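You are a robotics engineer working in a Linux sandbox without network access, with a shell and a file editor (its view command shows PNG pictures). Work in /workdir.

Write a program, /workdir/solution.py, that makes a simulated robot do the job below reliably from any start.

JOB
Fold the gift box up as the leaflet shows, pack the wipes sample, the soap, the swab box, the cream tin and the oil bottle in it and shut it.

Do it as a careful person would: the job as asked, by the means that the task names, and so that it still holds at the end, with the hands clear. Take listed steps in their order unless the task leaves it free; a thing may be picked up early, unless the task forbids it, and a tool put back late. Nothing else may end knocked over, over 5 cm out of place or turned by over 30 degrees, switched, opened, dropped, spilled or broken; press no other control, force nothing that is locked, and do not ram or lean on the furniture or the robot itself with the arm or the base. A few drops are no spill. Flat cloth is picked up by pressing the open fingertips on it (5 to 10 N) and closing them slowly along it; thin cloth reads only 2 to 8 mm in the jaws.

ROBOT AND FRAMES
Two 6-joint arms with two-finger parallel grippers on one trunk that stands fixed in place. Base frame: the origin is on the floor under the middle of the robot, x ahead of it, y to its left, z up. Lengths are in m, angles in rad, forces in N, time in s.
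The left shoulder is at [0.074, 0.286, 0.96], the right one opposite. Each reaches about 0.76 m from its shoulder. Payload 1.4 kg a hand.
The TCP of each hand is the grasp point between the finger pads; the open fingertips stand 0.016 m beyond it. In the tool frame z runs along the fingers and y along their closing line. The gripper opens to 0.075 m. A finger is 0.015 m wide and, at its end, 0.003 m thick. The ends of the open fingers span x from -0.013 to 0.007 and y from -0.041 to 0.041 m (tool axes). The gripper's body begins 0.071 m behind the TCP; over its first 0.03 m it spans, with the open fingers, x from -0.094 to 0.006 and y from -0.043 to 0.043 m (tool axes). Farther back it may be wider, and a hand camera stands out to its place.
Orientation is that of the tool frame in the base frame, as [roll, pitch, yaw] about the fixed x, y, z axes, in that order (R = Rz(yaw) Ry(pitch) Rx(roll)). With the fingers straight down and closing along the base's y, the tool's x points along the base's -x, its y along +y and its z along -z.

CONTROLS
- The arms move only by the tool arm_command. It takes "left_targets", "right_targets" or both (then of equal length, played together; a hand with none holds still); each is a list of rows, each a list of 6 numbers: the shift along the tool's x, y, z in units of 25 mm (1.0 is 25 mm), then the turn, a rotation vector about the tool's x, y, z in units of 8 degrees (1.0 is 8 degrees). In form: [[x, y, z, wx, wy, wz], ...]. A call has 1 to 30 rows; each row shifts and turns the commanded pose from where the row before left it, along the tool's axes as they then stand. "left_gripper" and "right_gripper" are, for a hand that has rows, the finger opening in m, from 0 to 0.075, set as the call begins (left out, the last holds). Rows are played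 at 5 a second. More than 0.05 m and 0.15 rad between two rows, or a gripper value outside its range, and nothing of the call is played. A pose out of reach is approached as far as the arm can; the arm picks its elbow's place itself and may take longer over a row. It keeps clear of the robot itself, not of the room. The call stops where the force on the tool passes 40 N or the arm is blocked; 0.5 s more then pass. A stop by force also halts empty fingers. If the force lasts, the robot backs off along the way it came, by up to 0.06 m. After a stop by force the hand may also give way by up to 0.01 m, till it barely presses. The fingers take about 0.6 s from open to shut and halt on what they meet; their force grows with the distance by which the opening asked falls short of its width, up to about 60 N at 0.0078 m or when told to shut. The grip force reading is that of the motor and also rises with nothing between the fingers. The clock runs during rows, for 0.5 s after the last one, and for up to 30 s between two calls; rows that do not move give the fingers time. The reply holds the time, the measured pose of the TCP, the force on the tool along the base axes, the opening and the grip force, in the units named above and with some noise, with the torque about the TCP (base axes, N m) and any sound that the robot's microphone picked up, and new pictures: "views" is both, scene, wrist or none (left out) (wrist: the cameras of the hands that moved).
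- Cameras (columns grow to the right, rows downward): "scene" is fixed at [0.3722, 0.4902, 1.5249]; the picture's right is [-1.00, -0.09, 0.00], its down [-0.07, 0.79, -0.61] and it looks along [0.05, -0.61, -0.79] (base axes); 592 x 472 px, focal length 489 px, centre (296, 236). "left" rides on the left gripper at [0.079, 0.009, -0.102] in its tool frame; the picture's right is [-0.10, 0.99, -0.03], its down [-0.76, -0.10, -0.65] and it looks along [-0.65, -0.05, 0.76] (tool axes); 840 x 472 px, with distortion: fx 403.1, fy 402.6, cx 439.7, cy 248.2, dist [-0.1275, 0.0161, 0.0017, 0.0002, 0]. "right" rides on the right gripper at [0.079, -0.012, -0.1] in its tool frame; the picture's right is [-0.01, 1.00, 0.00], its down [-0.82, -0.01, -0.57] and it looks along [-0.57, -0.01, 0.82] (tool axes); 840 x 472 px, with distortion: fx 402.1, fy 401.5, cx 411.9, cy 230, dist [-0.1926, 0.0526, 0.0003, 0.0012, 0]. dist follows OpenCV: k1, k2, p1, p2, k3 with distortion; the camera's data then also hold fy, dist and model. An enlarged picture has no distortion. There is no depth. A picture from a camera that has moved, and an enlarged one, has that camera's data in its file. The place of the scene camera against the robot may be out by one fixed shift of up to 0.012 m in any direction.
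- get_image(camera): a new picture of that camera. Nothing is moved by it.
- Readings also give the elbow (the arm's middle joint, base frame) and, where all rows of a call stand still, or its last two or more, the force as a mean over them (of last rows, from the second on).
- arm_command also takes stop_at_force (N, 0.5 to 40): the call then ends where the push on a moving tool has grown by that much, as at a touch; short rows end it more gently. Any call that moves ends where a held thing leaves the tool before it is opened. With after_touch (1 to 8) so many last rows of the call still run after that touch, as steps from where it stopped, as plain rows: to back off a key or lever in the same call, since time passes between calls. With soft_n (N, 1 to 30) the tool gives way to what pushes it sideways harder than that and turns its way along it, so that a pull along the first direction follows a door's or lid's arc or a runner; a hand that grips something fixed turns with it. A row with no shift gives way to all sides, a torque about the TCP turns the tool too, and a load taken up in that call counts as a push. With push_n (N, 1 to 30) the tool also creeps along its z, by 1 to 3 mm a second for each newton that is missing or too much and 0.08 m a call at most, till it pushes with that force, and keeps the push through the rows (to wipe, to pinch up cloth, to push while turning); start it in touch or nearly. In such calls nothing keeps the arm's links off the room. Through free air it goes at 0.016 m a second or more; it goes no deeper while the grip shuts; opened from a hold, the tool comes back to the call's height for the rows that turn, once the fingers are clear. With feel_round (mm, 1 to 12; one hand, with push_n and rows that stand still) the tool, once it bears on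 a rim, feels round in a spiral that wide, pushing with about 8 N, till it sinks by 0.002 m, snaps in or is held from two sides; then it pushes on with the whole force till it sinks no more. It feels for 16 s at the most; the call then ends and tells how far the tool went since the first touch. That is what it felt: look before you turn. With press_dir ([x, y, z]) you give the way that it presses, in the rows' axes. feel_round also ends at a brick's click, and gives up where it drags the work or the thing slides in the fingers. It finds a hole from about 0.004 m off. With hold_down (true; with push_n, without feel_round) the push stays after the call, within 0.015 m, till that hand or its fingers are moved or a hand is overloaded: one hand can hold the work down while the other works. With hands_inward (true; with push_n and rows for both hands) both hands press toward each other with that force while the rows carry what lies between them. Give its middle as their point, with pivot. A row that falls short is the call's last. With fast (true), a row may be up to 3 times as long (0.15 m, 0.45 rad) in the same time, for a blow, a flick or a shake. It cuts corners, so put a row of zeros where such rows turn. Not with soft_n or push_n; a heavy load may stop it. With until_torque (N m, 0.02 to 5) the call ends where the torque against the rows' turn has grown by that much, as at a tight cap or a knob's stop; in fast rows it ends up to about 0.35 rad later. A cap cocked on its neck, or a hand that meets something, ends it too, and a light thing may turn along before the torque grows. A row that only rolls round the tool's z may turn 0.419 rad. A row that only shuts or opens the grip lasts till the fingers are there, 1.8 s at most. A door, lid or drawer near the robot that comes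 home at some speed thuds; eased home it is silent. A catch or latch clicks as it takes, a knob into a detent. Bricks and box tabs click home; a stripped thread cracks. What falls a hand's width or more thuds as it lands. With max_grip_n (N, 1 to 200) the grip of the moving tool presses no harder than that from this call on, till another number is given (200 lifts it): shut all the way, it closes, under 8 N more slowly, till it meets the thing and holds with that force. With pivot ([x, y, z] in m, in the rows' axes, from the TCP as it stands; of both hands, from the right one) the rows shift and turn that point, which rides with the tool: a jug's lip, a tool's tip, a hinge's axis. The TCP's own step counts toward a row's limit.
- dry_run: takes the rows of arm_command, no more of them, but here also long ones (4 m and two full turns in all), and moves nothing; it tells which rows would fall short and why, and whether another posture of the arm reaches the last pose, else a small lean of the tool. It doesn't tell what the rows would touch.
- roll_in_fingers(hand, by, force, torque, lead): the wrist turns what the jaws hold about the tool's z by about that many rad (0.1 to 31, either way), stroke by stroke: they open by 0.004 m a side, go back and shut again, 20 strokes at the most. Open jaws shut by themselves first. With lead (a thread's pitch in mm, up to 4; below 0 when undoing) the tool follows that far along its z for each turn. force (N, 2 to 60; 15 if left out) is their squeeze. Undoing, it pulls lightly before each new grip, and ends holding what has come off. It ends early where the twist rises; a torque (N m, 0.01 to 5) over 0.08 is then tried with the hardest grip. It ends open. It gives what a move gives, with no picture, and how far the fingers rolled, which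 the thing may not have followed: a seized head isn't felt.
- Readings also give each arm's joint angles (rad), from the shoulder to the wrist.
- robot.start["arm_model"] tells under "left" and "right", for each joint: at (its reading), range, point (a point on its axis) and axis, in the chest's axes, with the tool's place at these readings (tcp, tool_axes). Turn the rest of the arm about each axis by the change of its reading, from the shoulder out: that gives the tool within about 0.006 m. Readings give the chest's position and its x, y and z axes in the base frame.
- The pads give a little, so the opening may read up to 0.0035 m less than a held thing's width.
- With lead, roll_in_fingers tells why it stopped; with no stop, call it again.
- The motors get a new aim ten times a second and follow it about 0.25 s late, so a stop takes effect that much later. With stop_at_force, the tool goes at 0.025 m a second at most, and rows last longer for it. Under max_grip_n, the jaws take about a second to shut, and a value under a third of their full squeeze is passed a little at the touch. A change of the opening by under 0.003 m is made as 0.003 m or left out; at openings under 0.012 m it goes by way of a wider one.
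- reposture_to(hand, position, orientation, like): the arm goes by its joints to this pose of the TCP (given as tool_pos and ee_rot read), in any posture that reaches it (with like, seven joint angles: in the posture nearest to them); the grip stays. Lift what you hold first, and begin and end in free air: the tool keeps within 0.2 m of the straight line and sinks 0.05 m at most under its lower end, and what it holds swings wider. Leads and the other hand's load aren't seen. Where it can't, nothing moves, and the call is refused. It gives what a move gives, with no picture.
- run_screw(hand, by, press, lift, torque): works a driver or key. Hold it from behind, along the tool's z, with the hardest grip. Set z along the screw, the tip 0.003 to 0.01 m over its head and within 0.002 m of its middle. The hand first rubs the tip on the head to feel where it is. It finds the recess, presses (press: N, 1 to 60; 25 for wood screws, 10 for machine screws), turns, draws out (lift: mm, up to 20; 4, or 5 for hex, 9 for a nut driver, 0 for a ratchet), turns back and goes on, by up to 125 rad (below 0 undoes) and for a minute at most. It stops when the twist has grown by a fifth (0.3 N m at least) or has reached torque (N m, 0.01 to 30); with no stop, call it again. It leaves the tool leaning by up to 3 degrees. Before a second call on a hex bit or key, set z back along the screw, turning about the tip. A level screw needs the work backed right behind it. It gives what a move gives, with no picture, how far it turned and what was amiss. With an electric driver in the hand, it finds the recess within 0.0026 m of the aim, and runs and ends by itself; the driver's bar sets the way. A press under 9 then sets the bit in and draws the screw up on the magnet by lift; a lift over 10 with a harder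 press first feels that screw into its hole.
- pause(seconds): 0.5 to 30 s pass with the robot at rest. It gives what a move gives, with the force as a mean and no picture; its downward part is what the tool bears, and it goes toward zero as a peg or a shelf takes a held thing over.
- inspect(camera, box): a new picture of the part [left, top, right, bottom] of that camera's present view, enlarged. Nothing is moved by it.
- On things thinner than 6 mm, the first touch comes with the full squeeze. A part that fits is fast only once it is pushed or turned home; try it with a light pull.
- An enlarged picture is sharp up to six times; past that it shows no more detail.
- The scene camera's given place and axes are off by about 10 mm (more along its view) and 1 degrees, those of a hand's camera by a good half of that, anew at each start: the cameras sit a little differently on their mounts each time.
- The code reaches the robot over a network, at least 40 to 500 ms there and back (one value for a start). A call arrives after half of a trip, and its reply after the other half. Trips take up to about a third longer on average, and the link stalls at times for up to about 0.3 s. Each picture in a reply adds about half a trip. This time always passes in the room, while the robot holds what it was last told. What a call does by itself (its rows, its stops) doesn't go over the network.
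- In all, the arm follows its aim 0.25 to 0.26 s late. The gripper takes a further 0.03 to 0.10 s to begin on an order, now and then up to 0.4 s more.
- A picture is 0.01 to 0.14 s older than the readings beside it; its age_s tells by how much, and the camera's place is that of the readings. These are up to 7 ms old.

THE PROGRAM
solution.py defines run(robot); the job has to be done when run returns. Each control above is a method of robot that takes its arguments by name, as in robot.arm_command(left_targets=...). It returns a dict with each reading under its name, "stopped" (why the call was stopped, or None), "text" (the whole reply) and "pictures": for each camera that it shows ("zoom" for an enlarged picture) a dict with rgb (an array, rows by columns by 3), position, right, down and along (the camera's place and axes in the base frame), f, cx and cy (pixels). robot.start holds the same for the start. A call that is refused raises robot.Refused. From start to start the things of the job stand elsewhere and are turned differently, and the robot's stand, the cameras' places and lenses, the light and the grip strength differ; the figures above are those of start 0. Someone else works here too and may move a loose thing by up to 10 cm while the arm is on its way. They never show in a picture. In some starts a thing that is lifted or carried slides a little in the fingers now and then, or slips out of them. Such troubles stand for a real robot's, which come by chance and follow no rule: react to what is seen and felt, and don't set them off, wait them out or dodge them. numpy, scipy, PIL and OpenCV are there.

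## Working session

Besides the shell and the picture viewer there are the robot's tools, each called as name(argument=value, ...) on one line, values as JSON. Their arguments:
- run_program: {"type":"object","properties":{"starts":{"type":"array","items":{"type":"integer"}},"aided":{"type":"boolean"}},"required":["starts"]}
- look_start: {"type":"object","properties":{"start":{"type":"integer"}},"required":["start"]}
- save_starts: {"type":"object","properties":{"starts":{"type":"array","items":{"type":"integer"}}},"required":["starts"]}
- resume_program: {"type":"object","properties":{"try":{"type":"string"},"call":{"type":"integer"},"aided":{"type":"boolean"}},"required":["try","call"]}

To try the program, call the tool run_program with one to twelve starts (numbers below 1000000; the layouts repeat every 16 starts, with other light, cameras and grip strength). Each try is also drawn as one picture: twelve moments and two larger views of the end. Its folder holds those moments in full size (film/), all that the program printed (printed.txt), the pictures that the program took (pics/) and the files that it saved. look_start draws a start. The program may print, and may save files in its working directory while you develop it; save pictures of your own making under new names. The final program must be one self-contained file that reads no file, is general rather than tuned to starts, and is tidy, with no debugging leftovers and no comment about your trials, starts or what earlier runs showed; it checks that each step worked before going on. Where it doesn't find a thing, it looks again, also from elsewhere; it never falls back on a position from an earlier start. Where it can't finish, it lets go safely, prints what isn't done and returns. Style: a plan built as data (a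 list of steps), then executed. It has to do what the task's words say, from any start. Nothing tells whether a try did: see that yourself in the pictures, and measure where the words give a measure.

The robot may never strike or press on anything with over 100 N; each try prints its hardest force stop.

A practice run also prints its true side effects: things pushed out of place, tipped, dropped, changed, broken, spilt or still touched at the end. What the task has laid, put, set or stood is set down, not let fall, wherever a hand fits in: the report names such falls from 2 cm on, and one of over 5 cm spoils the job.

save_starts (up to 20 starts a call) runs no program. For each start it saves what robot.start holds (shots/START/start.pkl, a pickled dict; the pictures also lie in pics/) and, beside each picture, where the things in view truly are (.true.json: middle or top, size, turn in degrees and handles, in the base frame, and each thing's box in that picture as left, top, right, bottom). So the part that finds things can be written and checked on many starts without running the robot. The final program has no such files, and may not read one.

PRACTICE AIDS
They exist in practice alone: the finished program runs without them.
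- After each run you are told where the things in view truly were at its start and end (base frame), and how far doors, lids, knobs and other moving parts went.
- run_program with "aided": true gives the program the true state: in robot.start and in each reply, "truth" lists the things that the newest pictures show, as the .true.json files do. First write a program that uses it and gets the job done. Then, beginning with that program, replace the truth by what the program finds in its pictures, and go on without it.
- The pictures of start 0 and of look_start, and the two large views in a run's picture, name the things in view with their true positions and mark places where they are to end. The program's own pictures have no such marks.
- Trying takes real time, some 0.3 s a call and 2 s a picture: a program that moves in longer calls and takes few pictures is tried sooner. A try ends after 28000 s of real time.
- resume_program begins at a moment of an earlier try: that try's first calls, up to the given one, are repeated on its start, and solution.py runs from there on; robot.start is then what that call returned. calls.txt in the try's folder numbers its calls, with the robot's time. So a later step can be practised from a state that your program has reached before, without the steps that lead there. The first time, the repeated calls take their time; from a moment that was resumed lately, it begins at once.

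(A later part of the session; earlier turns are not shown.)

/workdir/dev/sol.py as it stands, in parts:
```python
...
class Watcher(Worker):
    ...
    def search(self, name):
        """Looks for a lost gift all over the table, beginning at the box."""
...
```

run_program(starts=[1,2,4,7,9,10,13,14], aided=true)

```text
start 1: the program ran to its end; ended at 2404 s after 905 calls; force stops 1, the hardest at 40 N; side effects: tt nozzle0 was pushed out of place; picture: runs/071_start1/film.png
truly, at the start (base frame, m): gift box middle [0.449, 0.17, 0.739], turned -23.0 degrees; wipes sample middle [0.367, -0.203, 0.748], turned -87.0 degrees; gift box inside top [0.45, 0.171, 0.74], turned -23.0 degrees; soap middle [0.557, -0.069, 0.747], turned 163.0 degrees; swab box middle [0.33, -0.033, 0.746], turned -72.0 degrees; cream tin middle [0.298, -0.2, 0.746], turned -76.0 degrees; oil bottle middle [0.434, -0.13, 0.746], turned 99.0 degrees; gift box left front ear middle [0.282, 0.144, 0.739], turned to -0.0 degrees (shut 90.0, open 0.0); gift box left side middle [0.316, 0.226, 0.739], turned to -0.0 degrees (shut 90.0, open 0.0); gift box front wall middle [0.415, 0.09, 0.739], turned to -0.1 degrees (shut 90.0, open 0.0); gift box wall top middle [0.405, 0.066, 0.739], turned to 0.0 degrees (shut 90.0, open 0.0); gift box inner wall middle [0.395, 0.043, 0.739], turned to 0.0 degrees (shut 90.0, open 0.0); gift box left back ear middle [0.35, 0.305, 0.739], turned to 0.0 degrees (shut 90.0, open 0.0); gift box back wall middle [0.483, 0.25, 0.739], turned to -0.0 degrees (shut 90.0, open 0.0); gift box left lid wing middle [0.393, 0.379, 0.739], turned to 0.0 degrees (shut 90.0, open 0.0); gift box right front ear middle [0.547, 0.031, 0.739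], turned to -0.0 degrees (shut 90.0, open 0.0)
truly, at the end (base frame, m): gift box middle [0.323, -0.008, 0.739], turned -11.0 degrees; tub nozzle middle [0.48, 0.571, 0.75], turned -66.0 degrees; tub nozzle middle [0.561, 0.51, 0.75], turned -88.0 degrees
truly, parts that move: gift box left front ear turns from 90 (shut) to 0 (open) degrees: -0 at the start, -0.5 to 154.7 on the way, 89.6 at the end; gift box left side turns from 90 (shut) to 0 (open) degrees: -0 at the start, -0.1 to 131.5 on the way, 89.8 at the end; gift box front wall turns from 90 (shut) to 0 (open) degrees: -0.1 at the start, -0.1 to 91.4 on the way, 89.4 at the end; gift box wall top turns from 90 (shut) to 0 (open) degrees: 0 at the start, 0 to 96.5 on the way, 85.6 at the end; gift box inner wall turns from 90 (shut) to 0 (open) degrees: 0 at the start, 0 to 109.3 on the way, 93.6 at the end; gift box left back ear turns from 90 (shut) to 0 (open) degrees: 0 at the start, 0 to 157.2 on the way, 89.5 at the end; gift box back wall turns from 90 (shut) to 0 (open) degrees: -0 at the start, -4.4 to 90.7 on the way, 87.4 at the end; gift box left lid wing turns from 90 (shut) to 0 (open) degrees: 0 at the start, 0 to 160.3 on the way, 94.7 at the end

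start 2: the program ran to its end; ended at 2191 s after 847 calls; force stops 1, the hardest at 40 N; side effects: none; picture: runs/071_start2/film.png
truly, at the start (base frame, m): gift box middle [0.367, 0.252, 0.743], turned -23.0 degrees; wipes sample middle [0.339, 0.049, 0.752], turned -179.0 degrees; gift box inside top [0.368, 0.254, 0.744], turned -23.0 degrees; soap middle [0.25, -0.024, 0.751], turned 168.0 degrees; swab box middle [0.387, -0.071, 0.75], turned 21.0 degrees; cream tin middle [0.508, -0.006, 0.75], turned 115.0 degrees; oil bottle middle [0.303, -0.094, 0.75], turned 102.0 degrees; gift box back wall middle [0.401, 0.332, 0.743], turned to -0.0 degrees (shut 90.0, open 0.0); gift box front wall middle [0.333, 0.172, 0.743], turned to -0.1 degrees (shut 90.0, open 0.0); gift box left side middle [0.235, 0.309, 0.743], turned to -0.0 degrees (shut 90.0, open 0.0); gift box wall top middle [0.323, 0.149, 0.743], turned to 0.0 degrees (shut 90.0, open 0.0); gift box left back ear middle [0.269, 0.388, 0.743], turned to 0.0 degrees (shut 90.0, open 0.0); gift box inner wall middle [0.313, 0.125, 0.743], turned to 0.0 degrees (shut 90.0, open 0.0); gift box left front ear middle [0.2, 0.227, 0.743], turned to -0.0 degrees (shut 90.0, open 0.0); gift box lid middle [0.433, 0.407, 0.743], turned to 0.1 degrees (shut 90.0, open 0.0); gift box right side middle [0.5, 0.196, 0.743], turned to -0.0 degrees (shut 90.0, open 0.0)
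truly, at the end (base frame, m): gift box middle [0.297, -0.002, 0.743], turned -15.0 degrees; gift box inside top [0.298, -0.001, 0.744], turned -15.0 degrees; tub nozzle middle [0.178, 0.666, 0.754], turned -47.0 degrees; tub nozzle middle [0.329, 0.662, 0.754], turned -125.0 degrees; wipes roll middle [0.227, 0.795, 0.783], turned -99.0 degrees; wipes roll middle [0.366, 0.809, 0.783], turned -34.0 degrees; tub nozzle middle [0.467, 0.683, 0.754], turned -143.0 degrees; wipes roll middle [0.442, 0.759, 0.783], turned -71.0 degrees
truly, parts that move: gift box back wall turns from 90 (shut) to 0 (open) degrees: -0 at the start, -3.4 to 90.6 on the way, 87.4 at the end; gift box front wall turns from 90 (shut) to 0 (open) degrees: -0.1 at the start, -4.1 to 98.8 on the way, 89.4 at the end; gift box left side turns from 90 (shut) to 0 (open) degrees: -0 at the start, -0.1 to 132.2 on the way, 89.8 at the end; gift box wall top turns from 90 (shut) to 0 (open) degrees: 0 at the start, 0 to 96.9 on the way, 83.9 at the end; gift box left back ear turns from 90 (shut) to 0 (open) degrees: 0 at the start, 0 to 154.8 on the way, 89.4 at the end; gift box inner wall turns from 90 (shut) to 0 (open) degrees: 0 at the start, -1.7 to 110.5 on the way, 95.2 at the end; gift box left front ear turns from 90 (shut) to 0 (open) degrees: -0 at the start, -0.9 to 156.8 on the way, 89.6 at the end; gift box lid turns from 90 (shut) to 0 (open) degrees: 0.1 at the start, -0.7 to 95.8 on the way, 95.8 at the end

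start 4: the program ran to its end; ended at 1945 s after 811 calls; force stops 0; side effects: none; picture: runs/071_start4/film.png
truly, at the start (base frame, m): gift box middle [0.336, 0.264, 0.732], turned 76.0 degrees; wipes sample middle [0.553, 0.061, 0.742], turned 102.0 degrees; gift box inside top [0.334, 0.265, 0.734], turned 76.0 degrees; soap middle [0.461, 0.046, 0.741], turned -104.0 degrees; swab box middle [0.346, 0.05, 0.74], turned 135.0 degrees; cream tin middle [0.505, -0.052, 0.74], turned -154.0 degrees; oil bottle middle [0.393, -0.085, 0.74], turned 21.0 degrees; gift box back wall middle [0.252, 0.286, 0.732], turned to -0.0 degrees (shut 90.0, open 0.0); gift box lid middle [0.173, 0.306, 0.732], turned to 0.1 degrees (shut 90.0, open 0.0); gift box front wall middle [0.42, 0.243, 0.732], turned to -0.1 degrees (shut 90.0, open 0.0); gift box left side middle [0.301, 0.125, 0.732], turned to -0.0 degrees (shut 90.0, open 0.0); gift box left back ear middle [0.217, 0.146, 0.732], turned to 0.0 degrees (shut 90.0, open 0.0); gift box wall top middle [0.445, 0.237, 0.732], turned to 0.0 degrees (shut 90.0, open 0.0); gift box right side middle [0.371, 0.404, 0.732], turned to -0.0 degrees (shut 90.0, open 0.0); gift box right back ear middle [0.288, 0.425, 0.732], turned to 0.0 degrees (shut 90.0, open 0.0); gift box left lid wing middle [0.137, 0.177, 0.732], turned to 0.0 degrees (shut 90.0, open 0.0)
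truly, at the end (base frame, m): gift box middle [0.349, 0.211, 0.732], turned -177.0 degrees; gift box inside top [0.349, 0.209, 0.734], turned -177.0 degrees; tub nozzle middle [0.153, 0.579, 0.744], turned -30.0 degrees; tub nozzle middle [0.243, 0.618, 0.744], turned -109.0 degrees; wipes roll middle [0.172, 0.727, 0.772], turned -38.0 degrees; gift box right front ear middle [0.253, 0.267, 0.755], turned to 89.6 degrees (shut 90.0, open 0.0); gift box wall top middle [0.345, 0.272, 0.777], turned to 84.4 degrees (shut 90.0, open 0.0); gift box front wall middle [0.345, 0.275, 0.755], turned to 89.4 degrees (shut 90.0, open 0.0); gift box inner wall middle [0.346, 0.268, 0.756], turned to 94.6 degrees (shut 90.0, open 0.0); gift box lid flap middle [0.346, 0.263, 0.752], turned to 83.8 degrees (shut 90.0, open 0.0); gift box right side middle [0.227, 0.205, 0.755], turned to 89.8 degrees (shut 90.0, open 0.0); gift box right lid wing middle [0.234, 0.2, 0.757], turned to 95.7 degrees (shut 90.0, open 0.0); gift box lid middle [0.349, 0.204, 0.774], turned to 95.8 degrees (shut 90.0, open 0.0); gift box right back ear middle [0.256, 0.145, 0.755], turned to 89.4 degrees (shut 90.0, open 0.0)
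truly, parts that move: gift box back wall turns from 90 (shut) to 0 (open) degrees: -0 at the start, -4.1 to 90.7 on the way, 87.4 at the end; gift box lid turns from 90 (shut) to 0 (open) degrees: 0.1 at the start, -0.9 to 95.8 on the way, 95.8 at the end; gift box front wall turns from 90 (shut) to 0 (open) degrees: -0.1 at the start, -3.9 to 90.8 on the way, 89.4 at the end; gift box left side turns from 90 (shut) to 0 (open) degrees: -0 at the start, -0 to 132.2 on the way, 89.8 at the end; gift box left back ear turns from 90 (shut) to 0 (open) degrees: 0 at the start, -1.1 to 156 on the way, 89.4 at the end; gift box wall top turns from 90 (shut) to 0 (open) degrees: 0 at the start, 0 to 91.6 on the way, 84.4 at the end; gift box right side turns from 90 (shut) to 0 (open) degrees: -0 at the start, -0.1 to 131.8 on the way, 89.8 at the end; gift box right back ear turns from 90 (shut) to 0 (open) degrees: 0 at the start, 0 to 154 on the way, 89.4 at the end

start 7: the program ran to its end; ended at 1447 s after 567 calls; force stops 0; side effects: none; picture: runs/071_start7/film.png
truly, at the start (base frame, m): gift box middle [0.452, 0.218, 0.751], turned -97.0 degrees; wipes sample middle [0.459, -0.239, 0.761], turned -92.0 degrees; gift box inside top [0.454, 0.218, 0.753], turned -97.0 degrees; soap middle [0.592, -0.1, 0.76], turned -77.0 degrees; swab box middle [0.286, -0.206, 0.759], turned 82.0 degrees; cream tin middle [0.323, -0.095, 0.759], turned 174.0 degrees; oil bottle middle [0.348, -0.021, 0.759], turned 66.0 degrees; gift box front wall middle [0.366, 0.228, 0.751], turned to -0.1 degrees (shut 90.0, open 0.0); gift box wall top middle [0.34, 0.231, 0.751], turned to 0.0 degrees (shut 90.0, open 0.0); gift box inner wall middle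 [0.315, 0.234, 0.751], turned to 0.0 degrees (shut 90.0, open 0.0); gift box right front ear middle [0.347, 0.085, 0.751], turned to -0.0 degrees (shut 90.0, open 0.0); gift box right side middle [0.435, 0.075, 0.751], turned to -0.0 degrees (shut 90.0, open 0.0); gift box back wall middle [0.538, 0.208, 0.751], turned to -0.0 degrees (shut 90.0, open 0.0); gift box left front ear middle [0.38, 0.371, 0.751], turned to -0.0 degrees (shut 90.0, open 0.0); gift box left side middle [0.469, 0.361, 0.751], turned to -0.0 degrees (shut 90.0, open 0.0); gift box right back ear middle [0.521, 0.065, 0.751], turned to 0.0 degrees (shut 90.0, open 0.0)
truly, at the end (base frame, m): gift box middle [0.377, 0.193, 0.751], turned 20.0 degrees; wipes sample middle [0.459, -0.239, 0.761], turned -92.0 degrees; gift box inside top [0.377, 0.194, 0.753], turned 20.0 degrees; soap middle [0.592, -0.1, 0.76], turned -77.0 degrees; cream tin middle [0.323, -0.095, 0.759], turned 174.0 degrees; oil bottle middle [0.447, 0.582, 0.759], turned 114.0 degrees; gift box lid flap middle [0.295, 0.424, 0.751], turned to 0.1 degrees (shut 90.0, open 0.0); tub nozzle middle [0.348, 0.517, 0.763], turned -61.0 degrees; wipes roll middle [0.379, 0.59, 0.791], turned -48.0 degrees; gift box left lid wing middle [0.194, 0.309, 0.751], turned to 0.7 degrees (shut 90.0, open 0.0); gift box lid middle [0.321, 0.351, 0.751], turned to 0.0 degrees (shut 90.0, open 0.0); gift box right lid wing middle [0.446, 0.399, 0.751], turned to 0.6 degrees (shut 90.0, open 0.0); gift box left back ear middle [0.251, 0.211, 0.784], turned to 94.1 degrees (shut 90.0, open 0.0); gift box back wall middle [0.348, 0.275, 0.751], turned to -0.0 degrees (shut 90.0, open 0.0); wipes roll middle [0.507, 0.596, 0.791], turned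 -79.0 degrees; gift box right back ear middle [0.464, 0.287, 0.784], turned to 91.7 degrees (shut 90.0, open 0.0)
truly, parts that move: gift box front wall turns from 90 (shut) to 0 (open) degrees: -0.1 at the start, -0.1 to 126.9 on the way, 72.6 at the end; gift box wall top turns from 90 (shut) to 0 (open) degrees: 0 at the start, 0 to 10.9 on the way, 1.5 at the end; gift box inner wall turns from 90 (shut) to 0 (open) degrees: 0 at the start, 0 to 4.2 on the way, 0.4 at the end; gift box right front ear turns from 90 (shut) to 0 (open) degrees: -0 at the start, -1.3 to 158.4 on the way, 94.1 at the end; gift box right side turns from 90 (shut) to 0 (open) degrees: -0 at the start, -0.1 to 132.3 on the way, 56.2 at the end; gift box back wall turns from 90 (shut) to 0 (open) degrees: -0 at the start, -3.8 to 0.2 on the way, -0 at the end; gift box left front ear turns from 90 (shut) to 0 (open) degrees: -0 at the start, -1.1 to 158.4 on the way, 93.9 at the end; gift box left side turns from 90 (shut) to 0 (open) degrees: -0 at the start, -0 to 132.3 on the way, 56.2 at the end

start 9: the program ran to its end; ended at 1804 s after 607 calls; force stops 0; side effects: none; picture: runs/071_start9/film.png
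truly, at the start (base frame, m): gift box middle [0.232, 0.374, 0.739], turned 117.0 degrees; wipes sample middle [0.474, 0.247, 0.748], turned 104.0 degrees; gift box inside top [0.23, 0.373, 0.741], turned 117.0 degrees; soap middle [0.296, -0.032, 0.747], turned -51.0 degrees; swab box middle [0.433, 0.181, 0.746], turned 135.0 degrees; cream tin middle [0.188, 0.14, 0.746], turned -153.0 degrees; oil bottle middle [0.333, 0.145, 0.746], turned 121.0 degrees; gift box front wall middle [0.309, 0.413, 0.739], turned to -0.1 degrees (shut 90.0, open 0.0); gift box wall top middle [0.332, 0.425, 0.739], turned to 0.0 degrees (shut 90.0, open 0.0); gift box inner wall middle [0.355, 0.436, 0.739], turned to 0.0 degrees (shut 90.0, open 0.0); gift box right front ear middle [0.247, 0.543, 0.739], turned to -0.0 degrees (shut 90.0, open 0.0); gift box left front ear middle [0.377, 0.286, 0.739], turned to -0.0 degrees (shut 90.0, open 0.0); gift box right side middle [0.167, 0.502, 0.739], turned to -0.0 degrees (shut 90.0, open 0.0); gift box back wall middle [0.154, 0.335, 0.739], turned to -0.0 degrees (shut 90.0, open 0.0); gift box left side middle [0.297, 0.245, 0.739], turned to -0.0 degrees (shut 90.0, open 0.0); gift box left back ear middle [0.22, 0.206, 0.739], turned to 0.0 degrees (shut 90.0, open 0.0)
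truly, at the end (base frame, m): gift box middle [0.227, 0.275, 0.739], turned -2.0 degrees; wipes sample middle [0.474, 0.247, 0.748], turned 104.0 degrees; gift box inside top [0.227, 0.276, 0.741], turned -2.0 degrees; soap middle [0.296, -0.032, 0.747], turned -51.0 degrees; swab box middle [0.252, 0.602, 0.759], turned -112.0 degrees; cream tin middle [0.216, 0.023, 0.746], turned -139.0 degrees; oil bottle middle [0.203, 0.585, 0.746], turned 162.0 degrees; gift box lid flap middle [0.238, 0.52, 0.739], turned to 0.0 degrees (shut 90.0, open 0.0); gift box lid middle [0.234, 0.443, 0.739], turned to 0.0 degrees (shut 90.0, open 0.0); gift box back wall middle [0.231, 0.361, 0.739], turned to -0.0 degrees (shut 90.0, open 0.0); gift box right lid wing middle [0.368, 0.44, 0.739], turned to 0.5 degrees (shut 90.0, open 0.0); gift box right back ear middle [0.338, 0.329, 0.77], turned to 93.2 degrees (shut 90.0, open 0.0); tub nozzle middle [0.051, 0.675, 0.75], turned -54.0 degrees; gift box left side middle [0.096, 0.28, 0.759], turned to 63.5 degrees (shut 90.0, open 0.0); tub nozzle middle [0.151, 0.761, 0.75], turned -60.0 degrees; wipes roll middle [0.03, 0.76, 0.779], turned -78.0 degrees
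truly, parts that move: gift box front wall turns from 90 (shut) to 0 (open) degrees: -0.1 at the start, -3.9 to 4.6 on the way, 1 at the end; gift box wall top turns from 90 (shut) to 0 (open) degrees: 0 at the start, 0 to 0.9 on the way, 0.4 at the end; gift box inner wall turns from 90 (shut) to 0 (open) degrees: 0 at the start, 0 to 1.9 on the way, 0.9 at the end; gift box right front ear turns from 90 (shut) to 0 (open) degrees: -0 at the start, -0 to 156.4 on the way, 75.6 at the end; gift box left front ear turns from 90 (shut) to 0 (open) degrees: -0 at the start, -0 to 155.9 on the way, 93.3 at the end; gift box right side turns from 90 (shut) to 0 (open) degrees: -0 at the start, -0 to 131.8 on the way, 63.2 at the end; gift box back wall turns from 90 (shut) to 0 (open) degrees: -0 at the start, -0.4 to 1.2 on the way, -0 at the end; gift box left side turns from 90 (shut) to 0 (open) degrees: -0 at the start, -0 to 132.2 on the way, 63.5 at the end

start 10: the program ran to its end; ended at 1934 s after 817 calls; force stops 0; side effects: tt nozzle2 was pushed out of place; picture: runs/071_start10/film.png
truly, at the start (base frame, m): gift box middle [0.395, 0.064, 0.733], turned -47.0 degrees; wipes sample middle [0.275, -0.168, 0.742], turned 165.0 degrees; gift box inside top [0.396, 0.066, 0.735], turned -47.0 degrees; soap middle [0.34, -0.23, 0.741], turned -90.0 degrees; swab box middle [0.426, -0.256, 0.74], turned -140.0 degrees; cream tin middle [0.249, -0.23, 0.74], turned -76.0 degrees; oil bottle middle [0.51, -0.246, 0.74], turned -93.0 degrees; gift box wall top middle [0.313, -0.012, 0.733], turned to 0.0 degrees (shut 90.0, open 0.0); gift box inner wall middle [0.294, -0.03, 0.733], turned to 0.0 degrees (shut 90.0, open 0.0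); gift box front wall middle [0.332, 0.005, 0.733], turned to -0.1 degrees (shut 90.0, open 0.0); gift box left front ear middle [0.232, 0.109, 0.733], turned to -0.0 degrees (shut 90.0, open 0.0); gift box left side middle [0.297, 0.17, 0.733], turned to -0.0 degrees (shut 90.0, open 0.0); gift box right front ear middle [0.428, -0.102, 0.733], turned to -0.0 degrees (shut 90.0, open 0.0); gift box back wall middle [0.459, 0.124, 0.733], turned to -0.0 degrees (shut 90.0, open 0.0); gift box left back ear middle [0.36, 0.228, 0.733], turned to 0.0 degrees (shut 90.0, open 0.0); gift box right side middle [0.493, -0.041, 0.733], turned to -0.0 degrees (shut 90.0, open 0.0)
truly, at the end (base frame, m): gift box middle [0.464, 0.078, 0.733], turned 42.0 degrees; wipes sample middle [0.408, 0.028, 0.745], turned 128.0 degrees; gift box inside top [0.463, 0.079, 0.734], turned 42.0 degrees; soap middle [0.474, 0.058, 0.744], turned -139.0 degrees; swab box middle [0.443, 0.095, 0.743], turned -139.0 degrees; cream tin middle [0.249, -0.23, 0.74], turned -76.0 degrees; oil bottle middle [0.51, -0.246, 0.74], turned -93.0 degrees; tub nozzle middle [0.394, 0.427, 0.744], turned -157.0 degrees; gift box lid flap middle [0.348, 0.207, 0.866], turned to 62.9 degrees (shut 90.0, open 0.0); tub nozzle middle [0.49, 0.411, 0.744], turned -94.0 degrees; gift box right lid wing middle [0.464, 0.25, 0.821], turned to 97.5 degrees (shut 90.0, open 0.0); gift box lid middle [0.372, 0.18, 0.807], turned to 0.3 degrees (shut 90.0, open 0.0)
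truly, parts that move: gift box wall top turns from 90 (shut) to 0 (open) degrees: 0 at the start, 0 to 97.9 on the way, 83.9 at the end; gift box inner wall turns from 90 (shut) to 0 (open) degrees: 0 at the start, -0.7 to 108.2 on the way, 95.1 at the end; gift box front wall turns from 90 (shut) to 0 (open) degrees: -0.1 at the start, -3.8 to 110.2 on the way, 89.4 at the end; gift box left front ear turns from 90 (shut) to 0 (open) degrees: -0 at the start, -0.5 to 154.2 on the way, 89.6 at the end; gift box left side turns from 90 (shut) to 0 (open) degrees: -0 at the start, -0.1 to 132.1 on the way, 89.2 at the end; gift box right front ear turns from 90 (shut) to 0 (open) degrees: -0 at the start, -0 to 154.8 on the way, 89.6 at the end; gift box back wall turns from 90 (shut) to 0 (open) degrees: -0 at the start, -3.5 to 90.6 on the way, 45.1 at the end; gift box left back ear turns from 90 (shut) to 0 (open) degrees: 0 at the start, 0 to 158.2 on the way, 94 at the end

start 13: the program ran to its end; ended at 1508 s after 537 calls; force stops 0; side effects: none; picture: runs/071_start13/film.png
truly, at the start (base frame, m): gift box middle [0.291, 0.201, 0.734], turned 73.0 degrees; wipes sample middle [0.411, -0.113, 0.743], turned -112.0 degrees; gift box inside top [0.289, 0.201, 0.735], turned 73.0 degrees; soap middle [0.268, -0.093, 0.742], turned -177.0 degrees; swab box middle [0.544, 0.1, 0.741], turned 82.0 degrees; cream tin middle [0.328, -0.17, 0.741], turned 130.0 degrees; oil bottle middle [0.565, -0.001, 0.741], turned -36.0 degrees; gift box front wall middle [0.373, 0.175, 0.734], turned to -0.1 degrees (shut 90.0, open 0.0); gift box wall top middle [0.398, 0.167, 0.734], turned to 0.0 degrees (shut 90.0, open 0.0); gift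 box inner wall middle [0.422, 0.16, 0.734], turned to 0.0 degrees (shut 90.0, open 0.0); gift box left front ear middle [0.333, 0.037, 0.734], turned to -0.0 degrees (shut 90.0, open 0.0); gift box right front ear middle [0.419, 0.312, 0.734], turned to -0.0 degrees (shut 90.0, open 0.0); gift box left side middle [0.248, 0.063, 0.734], turned to -0.0 degrees (shut 90.0, open 0.0); gift box back wall middle [0.208, 0.227, 0.734], turned to -0.0 degrees (shut 90.0, open 0.0); gift box right side middle [0.333, 0.339, 0.734], turned to -0.0 degrees (shut 90.0, open 0.0); gift box left back ear middle [0.166, 0.089, 0.734], turned to 0.0 degrees (shut 90.0, open 0.0)
truly, at the end (base frame, m): gift box middle [0.397, 0.317, 0.734], turned -18.0 degrees; wipes sample middle [0.411, -0.113, 0.743], turned -112.0 degrees; gift box inside top [0.397, 0.318, 0.735], turned -18.0 degrees; soap middle [0.268, -0.093, 0.742], turned -177.0 degrees; swab box middle [0.544, 0.1, 0.741], turned 82.0 degrees; cream tin middle [0.328, -0.17, 0.741], turned 130.0 degrees; gift box left back ear middle [0.312, 0.408, 0.765], turned to 90.8 degrees (shut 90.0, open 0.0); tub nozzle middle [0.246, 0.611, 0.745], turned -122.0 degrees; gift box left lid wing middle [0.324, 0.521, 0.734], turned to 0.1 degrees (shut 90.0, open 0.0); tub nozzle middle [0.322, 0.591, 0.745], turned -126.0 degrees; gift box left side middle [0.272, 0.358, 0.754], turned to 63.5 degrees (shut 90.0, open 0.0); wipes roll middle [0.171, 0.735, 0.774], turned -44.0 degrees; gift box left front ear middle [0.277, 0.295, 0.767], turned to 94.0 degrees (shut 90.0, open 0.0); wipes roll middle [0.34, 0.713, 0.774], turned -38.0 degrees; wipes roll middle [0.288, 0.753, 0.774], turned -81.0 degrees; gift box back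 wall middle [0.424, 0.399, 0.734], turned to -0.0 degrees (shut 90.0, open 0.0)
truly, parts that move: gift box front wall turns from 90 (shut) to 0 (open) degrees: -0.1 at the start, -4 to 111.1 on the way, 64.7 at the end; gift box wall top turns from 90 (shut) to 0 (open) degrees: 0 at the start, -0.5 to 29.9 on the way, 13 at the end; gift box inner wall turns from 90 (shut) to 0 (open) degrees: 0 at the start, -1.5 to 5.1 on the way, -0.1 at the end; gift box left front ear turns from 90 (shut) to 0 (open) degrees: -0 at the start, -0 to 157 on the way, 94 at the end; gift box right front ear turns from 90 (shut) to 0 (open) degrees: -0 at the start, -0 to 152.8 on the way, 91.4 at the end; gift box left side turns from 90 (shut) to 0 (open) degrees: -0 at the start, -0.1 to 132.2 on the way, 63.5 at the end; gift box back wall turns from 90 (shut) to 0 (open) degrees: -0 at the start, -0.3 to 0.7 on the way, -0 at the end; gift box right side turns from 90 (shut) to 0 (open) degrees: -0 at the start, -0.1 to 132.3 on the way, 63.5 at the end

start 14: the program ran to its end; ended at 1825 s after 767 calls; force stops 0; side effects: none; picture: runs/071_start14/film.png
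truly, at the start (base frame, m): gift box middle [0.397, 0.2, 0.745], turned 14.0 degrees; wipes sample middle [0.423, -0.127, 0.755], turned -44.0 degrees; gift box inside top [0.397, 0.202, 0.747], turned 14.0 degrees; soap middle [0.52, -0.025, 0.754], turned -124.0 degrees; swab box middle [0.303, -0.173, 0.753], turned 9.0 degrees; cream tin middle [0.265, -0.075, 0.753], turned -137.0 degrees; oil bottle middle [0.384, -0.034, 0.753], turned -158.0 degrees; gift box front wall middle [0.419, 0.116, 0.745], turned to -0.1 degrees (shut 90.0, open 0.0); gift box left side middle [0.258, 0.164, 0.745], turned to -0.0 degrees (shut 90.0, open 0.0); gift box back wall middle [0.376, 0.284, 0.745], turned to -0.0 degrees (shut 90.0, open 0.0); gift box wall top middle [0.425, 0.091, 0.745], turned to 0.0 degrees (shut 90.0, open 0.0); gift box left front ear middle [0.28, 0.078, 0.745], turned to -0.0 degrees (shut 90.0, open 0.0); gift box left back ear middle [0.237, 0.248, 0.745], turned to 0.0 degrees (shut 90.0, open 0.0); gift box inner wall middle [0.432, 0.067, 0.745], turned to 0.0 degrees (shut 90.0, open 0.0); gift box lid middle [0.355, 0.363, 0.745], turned to 0.1 degrees (shut 90.0, open 0.0); gift box right side middle [0.537, 0.236, 0.745], turned to -0.0 degrees (shut 90.0, open 0.0)
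truly, at the end (base frame, m): gift box middle [0.322, 0.129, 0.745], turned -4.0 degrees; gift box inside top [0.322, 0.131, 0.747], turned -4.0 degrees; tub nozzle middle [0.291, 0.521, 0.757], turned -67.0 degrees; wipes roll middle [0.285, 0.689, 0.785], turned -141.0 degrees; wipes roll middle [0.355, 0.623, 0.785], turned -56.0 degrees; tub nozzle middle [0.397, 0.543, 0.757], turned -110.0 degrees; tub nozzle middle [0.488, 0.543, 0.757], turned -32.0 degrees; gift box back wall middle [0.326, 0.194, 0.768], turned to 87.4 degrees (shut 90.0, open 0.0); wipes roll middle [0.535, 0.654, 0.785], turned -102.0 degrees; gift box left lid wing middle [0.207, 0.142, 0.77], turned to 95.9 degrees (shut 90.0, open 0.0); gift box left side middle [0.2, 0.137, 0.768], turned to 89.8 degrees (shut 90.0, open 0.0)
truly, parts that move: gift box front wall turns from 90 (shut) to 0 (open) degrees: -0.1 at the start, -4.4 to 91.2 on the way, 89.4 at the end; gift box left side turns from 90 (shut) to 0 (open) degrees: -0 at the start, -0.1 to 132.3 on the way, 89.8 at the end; gift box back wall turns from 90 (shut) to 0 (open) degrees: -0 at the start, -0.5 to 90.7 on the way, 87.4 at the end; gift box wall top turns from 90 (shut) to 0 (open) degrees: 0 at the start, 0 to 95.2 on the way, 83 at the end; gift box left front ear turns from 90 (shut) to 0 (open) degrees: -0 at the start, -0 to 154.2 on the way, 89.6 at the end; gift box left back ear turns from 90 (shut) to 0 (open) degrees: 0 at the start, -1.1 to 155.6 on the way, 89.5 at the end; gift box inner wall turns from 90 (shut) to 0 (open) degrees: 0 at the start, 0 to 110.3 on the way, 96.1 at the end; gift box lid turns from 90 (shut) to 0 (open) degrees: 0.1 at the start, -0.6 to 95.8 on the way, 95.7 at the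 end
```

```bash
cd /workdir; dev/o 8 '^T|FAILED|^S end|^S survey|lid shut'
```

```text
== 071_start1
S survey [444,169,-23] 734.9 20 5
T trouble: a move ended early (stopped in row 10 (right hand): the force on the tool passed its limit at 40 N (the readings are from after the stop); the commanded pose is now the measured one)
S 642-676 bw push [354,278,-172] FAILED
T trouble: the wipes sample has been moved
S 691-717 wipes sample pack [351,77,-83] FAILED
T trouble: the wipes sample has been moved
S 717-728 wipes sample pack [351,77,-82] FAILED
S 822-858 lid shut [333,35,-13] bw=47 FAILED
S 858-881 lid shut [329,27,-13] bw=86 lid=84 flap=92 rw=109 FAILED
S 881-903 lid shut [317,-9,-12] lid=96 flap=84
S end [] clock 2404.1 real 2466 cpu 203 MB 312
== 071_start10
S survey [400,74,-46] 731.6 20 4
S 410-426 fw bend [477,96,-36] fw=63 wt=8 ls=64 rs=64 FAILED
S 426-443 fw bend [479,101,-34] FAILED
T trouble: the fingers do not hold what they should
S 459-500 fw tuck [453,96,-13] fw=63 wt=51 ls=79 rs=79 FAILED
T trouble: the cream tin cannot be got at
S 770-780 cream tin pack [469,89,43] FAILED
T trouble: the cream tin cannot be got at
S 780-787 cream tin pack [469,89,43] FAILED
T trouble: the cream tin cannot be got at
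S 787-794 cream tin pack [469,89,43] FAILED
T trouble: the cream tin cannot be got at
S 794-801 cream tin pack [469,89,43] FAILED
T trouble: the cream tin cannot be got at
S 801-808 cream tin pack [469,89,43] FAILED
T trouble: the cream tin cannot be got at
S 808-815 cream tin pack [469,89,43] FAILED
S end ['cream tin'] clock 1933.8 real 1992 cpu 178 MB 305
== 071_start13
S survey [277,198,73] 736.0 19 5
S 360-375 fw push [393,305,-28] fw=33 FAILED
S 391-407 fw bend [389,303,-26] fw=58 wt=15 ls=69 rs=70 FAILED
S 407-423 fw bend [387,304,-25] fw=62 ls=64 rs=64 FAILED
S 423-439 fw bend [385,305,-24] FAILED
S 439-454 fw bend [385,307,-23] FAILED
S 454-470 fw bend [384,308,-22] FAILED
S 470-486 fw bend [383,310,-21] FAILED
S 486-503 fw bend [384,312,-20] FAILED
S 503-519 fw bend [383,312,-19] FAILED
S 519-535 fw bend [383,314,-18] FAILED
S end ['front wall'] clock 1508.3 real 1504 cpu 124 MB 305
== 071_start14
S survey [405,201,15] 741.8 20 5
T trouble: a move ended early (left hand out of reach, approached as far as the arm can)
S 59-87 rs bend [337,206,20] FAILED
T trouble: a move ended early (left hand out of reach, approached as far as the arm can)
S 87-102 rs bend [334,205,20] FAILED
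S 730-765 lid shut [330,130,-4] bw=87 lid=96 flap=84
S end [] clock 1824.9 real 1847 cpu 145 MB 303
== 071_start2
S survey [370,258,-22] 738.6 19 5
S 385-401 fw bend [407,227,4] fw=56 wt=17 ls=70 lfe=94 rs=74 FAILED
T trouble: the fingers do not hold what they should
S 417-454 fw tuck [331,211,13] fw=56 wt=49 iw=14 ls=79 rs=78 FAILED
T trouble: a move ended early (stopped in row 2 (right hand): the force on the tool passed its limit at 40 N (the readings are from after the stop); the commanded pose is now the measured one)
S 454-494 fw tuck [330,171,13] iw=24 FAILED
S 783-821 lid shut [307,9,-14] flap=50 FAILED
S 821-845 lid shut [305,2,-14] bw=87 lid=96 flap=84
S end [] clock 2190.9 real 2265 cpu 168 MB 310
== 071_start4
S survey [334,263,75] 729.8 20 5
T trouble: the fingers do not hold what they should
S 389-429 fw tuck [327,196,29] fw=52 iw=10 FAILED
T trouble: the swab box is not where it should be
S 667-678 swab box pack [328,319,-169] FAILED
T trouble: the swab box is not to be found
S 678-712 swab box pack [328,319,-169] FAILED
S 772-809 lid shut [346,210,-178] bw=87 lid=96 flap=84
S end [] clock 1945.2 real 2040 cpu 160 MB 331
== 071_start7
S survey [443,221,-96] 749.4 20 4
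S 390-420 fw bend [388,199,12] fw=73 ls=56 rs=56 FAILED
S 420-436 fw bend [386,198,13] FAILED
S 436-453 fw bend [385,197,14] FAILED
S 453-469 fw bend [383,196,15] FAILED
S 469-485 fw bend [380,194,16] FAILED
S 485-501 fw bend [379,194,17] FAILED
S 501-517 fw bend [377,194,18] FAILED
S 517-533 fw bend [375,193,19] FAILED
S 533-549 fw bend [372,194,19] FAILED
S 549-565 fw bend [369,195,20] FAILED
S end ['front wall'] clock 1447.0 real 1457 cpu 115 MB 306
== 071_start9
S survey [230,372,117] 738.9 19 5
T trouble: the cream tin is not where it should be
S 69-81 ls bend [230,372,117] FAILED
T trouble: a move ended early (stopped in row 18 (left hand): the held thing left the tool; the commanded pose is now the measured one)
S 311-329 rbe turn [210,319,157] FAILED
T trouble: the oil bottle is not where it should be
S 329-342 rbe turn [210,319,157] FAILED
S 411-427 fw start [235,265,17] FAILED
S 427-443 fw start [235,268,13] ls=73 FAILED
S 443-459 fw start [237,270,11] ls=67 lbe=83 FAILED
S 459-475 fw start [236,268,10] ls=64 FAILED
S 475-491 fw start [236,269,8] FAILED
S 491-507 fw start [237,272,6] ls=63 lbe=76 FAILED
S 507-524 fw start [237,273,4] FAILED
S 524-541 fw start [234,268,3] FAILED
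S 541-557 fw start [232,270,1] FAILED
S 557-573 fw start [229,271,0] FAILED
S 573-589 fw start [227,272,-2] FAILED
S 589-605 fw start [224,273,-3] FAILED
S end ['front wall'] clock 1803.4 real 1738 cpu 132 MB 321
```

```bash
cd /workdir
cat > dev/step <<'P'
#!/usr/bin/env python
"""step RUNGLOB REGEX [nlines] [max per run] [line regex]: the log before each matching S line"""
import sys,glob,re
n=int(sys.argv[3]) if len(sys.argv)>3 else 99; mx=int(sys.argv[4]) if len(sys.argv)>4 else 99
for f in sorted(glob.glob(f'/workdir/runs/{sys.argv[1]}/out.txt')):
    buf=[]; k=0
    for l in open(f):
        buf.append(re.sub(' +',' ',l.rstrip()))
        if l[0]=='S':
            if re.search(sys.argv[2],l) and k<mx: print(f.split('/')[3],*[b for b in buf[-n:] if len(sys.argv)<6 or re.search(sys.argv[5],b)],sep='\n'); k+=1
            buf=[]
P
chmod +x dev/step; dev/step '071*' 'fw bend' 7 1 'way|^ \d+ [123] |^S'
```

```text
071_start1
 way left [0,-99,28] z [-3,-5,8] y [-10,1,-2] q [-42,40,14,24,31,-1]
 450 1 l d[1,-2,5] 1deg F[0,0,0] o32.4 g0
 451 2 l d[-2,-6,-4] 1deg F[0,1,-11] o2.9 g34 fw=37 wt=21 [461,195,739,-32,0]
 453 3 l d[-2,-1,-2] 1deg F[0,0,-7] o2.5 g33 wt=93
S 446-462 fw bend [458,197,-32] fw=38 wt=54
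071_start10
 way left [0,-98,28] z [-3,-5,8] y [-10,1,-2] q [-52,52,-8,36,31,-10]
 414 1 l d[-1,1,4] 1deg F[1,0,1] o32.6 g0
 415 2 l d[-5,2,-3] 1deg F[-2,2,-13] o2.9 g32 fw=50 wt=9 iw=0 [469,87,733,-37,0]
 417 3 l d[2,21,6] 4deg F[1,-4,-10] o3.7 g32 fw=110 wt=20 iw=2 bw=-0 ls=60 lfe=150 rs=60 rfe=150 [460,67,733,-35,0]
S 410-426 fw bend [477,96,-36] fw=63 wt=8 ls=64 rs=64 FAILED
071_start13
 way left [0,-98,29] z [0,-5,9] y [-10,0,0] q [-34,34,25,30,32,-3]
 395 1 l d[1,-1,-1] 1deg F[0,0,0] o31.8 g0
 396 2 l d[0,-1,-6] 1deg F[-2,0,-11] o3.5 g35 fw=43 wt=17 [405,306,734,-28,0]
 398 3 l d[1,14,7] 2deg F[1,-4,-11] o4.3 g36 fw=102 wt=30 ls=69 lfe=138 rs=70 rfe=140 [395,286,734,-27,0]
S 391-407 fw bend [389,303,-26] fw=58 wt=15 ls=69 rs=70 FAILED
071_start14
 way left [0,-100,27] z [-3,-5,8] y [-10,1,-2] q [-41,53,-14,56,31,-30]
 413 1 l d[2,-4,5] 1deg F[0,0,-1] o33.8 g0
 414 2 l d[0,-5,-4] 1deg F[0,2,-12] o3.0 g33 fw=38 wt=21 [420,193,745,-6,0]
 416 3 l d[1,-1,-2] 1deg F[0,1,-6] o2.6 g30 wt=95
S 409-425 fw bend [428,198,-6] fw=37 wt=54
071_start2
 way left [0,-99,28] z [-3,-5,8] y [-10,1,-2] q [-39,52,-9,55,31,-39]
 389 1 l d[-3,0,5] 1deg F[1,0,-1] o32.7 g0
 390 2 l d[-4,1,-2] 1deg F[0,1,-12] o3.0 g38 fw=46 wt=14
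 392 3 l d[4,7,9] 1deg F[1,-5,-13] o4.6 g38 fw=99 wt=35 ls=70 lfe=126 rs=75 rfe=139 [409,188,743,5,0]
S 385-401 fw bend [407,227,4] fw=56 wt=17 ls=70 lfe=94 rs=74 FAILED
071_start4
 way left [0,-100,27] z [-3,-5,8] y [-10,1,-2] q [-32,45,6,41,34,-27]
 377 1 l d[0,-4,3] 1deg F[0,0,-1] o33.1 g0
 378 2 l d[-3,-6,-6] 2deg F[0,1,-11] o2.9 g32 fw=35 wt=24 iw=3 [408,279,732,0,0]
 380 3 l d[-3,0,-2] 1deg F[0,0,-7] o2.5 g30 fw=38 wt=92
S 373-389 fw bend [405,282,-1] fw=38 wt=52
071_start7
 way left [0,-99,28] z [-3,-5,8] y [-10,1,-2] q [-39,55,-18,64,32,-47]
 408 1 l d[-2,-2,-7] 0deg F[-1,1,0] o33.8 g0
 409 2 l d[-3,5,-4] 2deg F[0,0,-12] o2.8 g34 fw=53 wt=6 [389,209,751,12,0]
 411 3 l d[4,3,-3] 1deg F[-1,-3,-9] o2.8 g34 fw=127 ls=35 lfe=149 rs=35 rfe=149 [406,164,751,13,0]
S 390-420 fw bend [388,199,12] fw=73 ls=56 rs=56 FAILED
```

```bash
cd /workdir; dev/step '071*' 'fw tuck.*FAILED' 9 2; dev/step '071_start1' 'fw tuck' 20 1 '^ \d+ ([4-9]|1[0148]) |heard';  dev/step '071_start14' 'fw tuck' 20 1 '^ \d+ ([4-9]|1[0148]) |heard'
```

```text
071_start10
 482 5 r d[-2,1,-3] 0deg F[0,1,-1] o45.8 g0 fw=92 wt=53 iw=2 lfe=102 rfe=105
 483 6 r d[-2,-4,3] 1deg F[-1,3,-8] o45.8 g0 wt=67 iw=8 ls=82 lfe=113 rfe=113
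 484 7 r d[-3,3,17] 3deg F[2,6,-25] o45.9 g1 wt=74 iw=13 ls=86 lfe=114 rfe=115
 485 8 r d[-2,3,19] 3deg F[3,7,-22] o31.7 g30 wt=84 ls=92
 486 9 r d[-1,-1,27] 2deg F[3,6,-22] o18.1 g21 wt=88 iw=7
 487 10 r d[-1,-6,41] 1deg F[3,6,-23] o27.6 g0
 489 11 r d[1,4,43] 2deg F[2,3,-17] o0.0 g41 wt=86 iw=1 ls=88 lfe=110 rfe=110
T trouble: the fingers do not hold what they should
S 459-500 fw tuck [453,96,-13] fw=63 wt=51 ls=79 rs=79 FAILED
071_start2
 437 3 r d[-1,2,2] 1deg F[0,0,-1] o45.9 g0
 438 4 r d[-2,-6,0] 1deg F[1,5,-15] o46.2 g2 fw=94 wt=67 iw=5 ls=80 lfe=121 rfe=120
 439 5 r d[-5,2,-2] 0deg F[0,1,-1] o45.9 g0 fw=91 wt=52 iw=3 lfe=100 rfe=101
 440 6 r d[-4,-2,1] 1deg F[2,4,-7] o46.2 g0 fw=92 wt=69 iw=9 ls=84 lfe=109 rfe=109
 441 7 r d[-3,4,10] 2deg F[3,4,-20] o46.2 g1 wt=86 iw=13 ls=92 lfe=110 rfe=110
 442 8 r d[-3,3,16] 3deg F[3,5,-20] o31.0 g29 iw=14
 443 9 r d[-3,5,21] 3deg F[3,6,-17] o29.0 g42 wt=85 iw=18 lfe=108 rfe=108
T trouble: the fingers do not hold what they should
S 417-454 fw tuck [331,211,13] fw=56 wt=49 iw=14 ls=79 rs=78 FAILED
071_start2
 475 2 l d[-4,7,-2] 2deg F[0,0,-15] o0.0 g41
 476 3 r d[-2,-1,4] 0deg F[2,1,0] o45.5 g0
 477 4 r d[-2,1,-8] 1deg F[0,0,-9] o45.9 g2 fw=91 wt=75 iw=23 ls=89 lfe=108 rfe=109
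 478 5 r d[-5,3,0] 1deg F[0,1,-1] o45.5 g0 fw=82 wt=54 iw=14 ls=79 lfe=94 rfe=94
 479 6 r d[-3,3,-5] 1deg F[-1,-2,-5] o45.9 g2 fw=91 wt=73 iw=21 ls=87 lfe=105 rfe=107
 480 7 r d[-2,7,-2] 2deg F[0,0,-13] o45.9 g2 wt=82 iw=38 ls=92 lfe=100 rfe=100
 481 8 r d[-1,4,-10] 4deg F[0,0,1] o42.2 g3 fw=87 wt=92 iw=41 ls=89 lfe=89 rfe=89 [325,166,743,12,0]
T trouble: a move ended early (stopped in row 2 (right hand): the force on the tool passed its limit at 40 N (the readings are from after the stop); the commanded pose is now the measured one)
S 454-494 fw tuck [330,171,13] iw=24 lfe=89 rfe=89 FAILED
071_start4
 411 5 r d[-1,2,0] 1deg F[-1,1,0] o46.1 g0 fw=83 wt=63 iw=3 lfe=95 rs=79 rfe=95
 412 6 r d[-2,3,-6] 1deg F[1,1,-7] o46.1 g1 fw=89 wt=86 iw=7 lfe=108 rs=89 rfe=109
 413 7 r d[-4,10,7] 4deg F[1,0,-18] o46.4 g3 wt=90 iw=11 rs=92
 414 8 r d[-2,5,14] 4deg F[2,3,-17] o31.3 g25 wt=82 iw=24 rfe=107
 415 9 r d[-1,2,22] 3deg F[4,3,-16] o22.0 g39 wt=80 iw=30 lfe=105 rfe=105
 416 10 r d[1,0,34] 2deg F[5,3,-18] o27.7 g0 fw=91 wt=83 iw=24
 418 11 r d[4,4,42] 2deg F[3,1,-13] o0.0 g39 wt=79 iw=10 lfe=102 rs=87 rfe=103
T trouble: the fingers do not hold what they should
S 389-429 fw tuck [327,196,29] fw=52 iw=10 FAILED
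071_start1
 482 4 r d[-3,0,-9] 1deg F[-1,0,-11] o46.4 g3 fw=90 wt=91 iw=7 lfe=110 rs=92 rfe=110
 483 5 r d[-1,2,-3] 0deg F[2,3,-1] o46.1 g0 fw=85 wt=64 iw=3 lfe=98 rs=80 rfe=98
 484 6 r d[-2,2,-6] 0deg F[0,1,-6] o46.1 g1 fw=91 wt=85 iw=7 lfe=111 rs=89 rfe=110
 485 7 r d[-5,9,7] 4deg F[2,1,-19] o46.4 g2 wt=88 iw=10 rs=92
 486 8 r d[-3,8,14] 3deg F[2,4,-19] o32.8 g37 wt=83 iw=21 lfe=108 rfe=108
 487 9 r d[-2,1,14] 2deg F[3,4,-16] o19.1 g7 fw=88 wt=87 iw=56 lfe=90 rs=90 rfe=91
 488 10 r d[-8,1,-3] 2deg F[2,1,-7] o28.1 g2 wt=96 iw=58 ls=90 rfe=90
 490 11 r d[-6,1,-1] 2deg F[1,0,-2] o8.3 g56 fw=90 wt=71 iw=109 rs=88
 heard click, click
 494 14 r d[-9,-2,-18] 2deg F[-1,-2,-24] o9.4 g17 wt=81 iw=100
 499 18 r d[-7,6,-11] 1deg F[0,1,-26] o0.0 g43 wt=89 iw=90
071_start14
 446 4 r d[-2,-6,-8] 1deg F[-1,1,-11] o46.4 g2 fw=90 wt=91 iw=7 lfe=109 rs=92 rfe=111
 447 5 r d[-2,-4,-1] 1deg F[1,2,0] o45.9 g0 fw=81 wt=65 iw=3 lfe=93 rs=79 rfe=94
 448 6 r d[-2,-3,-4] 0deg F[1,1,-5] o46.2 g1 fw=90 wt=85 iw=6 lfe=109 rs=88 rfe=110
 449 7 r d[-4,4,9] 3deg F[2,3,-20] o46.3 g2 wt=89 iw=10 rs=92
 450 8 r d[-2,4,14] 3deg F[2,3,-20] o33.2 g37 wt=79 iw=27 rfe=108
 451 9 r d[-2,-4,8] 1deg F[2,3,-11] o15.2 g7 fw=88 wt=87 iw=76 lfe=90 rs=90 rfe=90
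 452 10 r d[-7,-4,-3] 1deg F[2,2,-7] o28.2 g0 wt=92 iw=67
 454 11 r d[-6,-1,-1] 2deg F[1,0,-1] o8.5 g53 fw=90 wt=71 iw=109 rs=88
 heard click, click
 458 14 r d[-7,-7,-6] 2deg F[0,0,-27] o9.0 g22 wt=80 iw=100
 463 18 r d[-5,0,-8] 1deg F[1,3,-27] o0.0 g41 wt=88 iw=90
```

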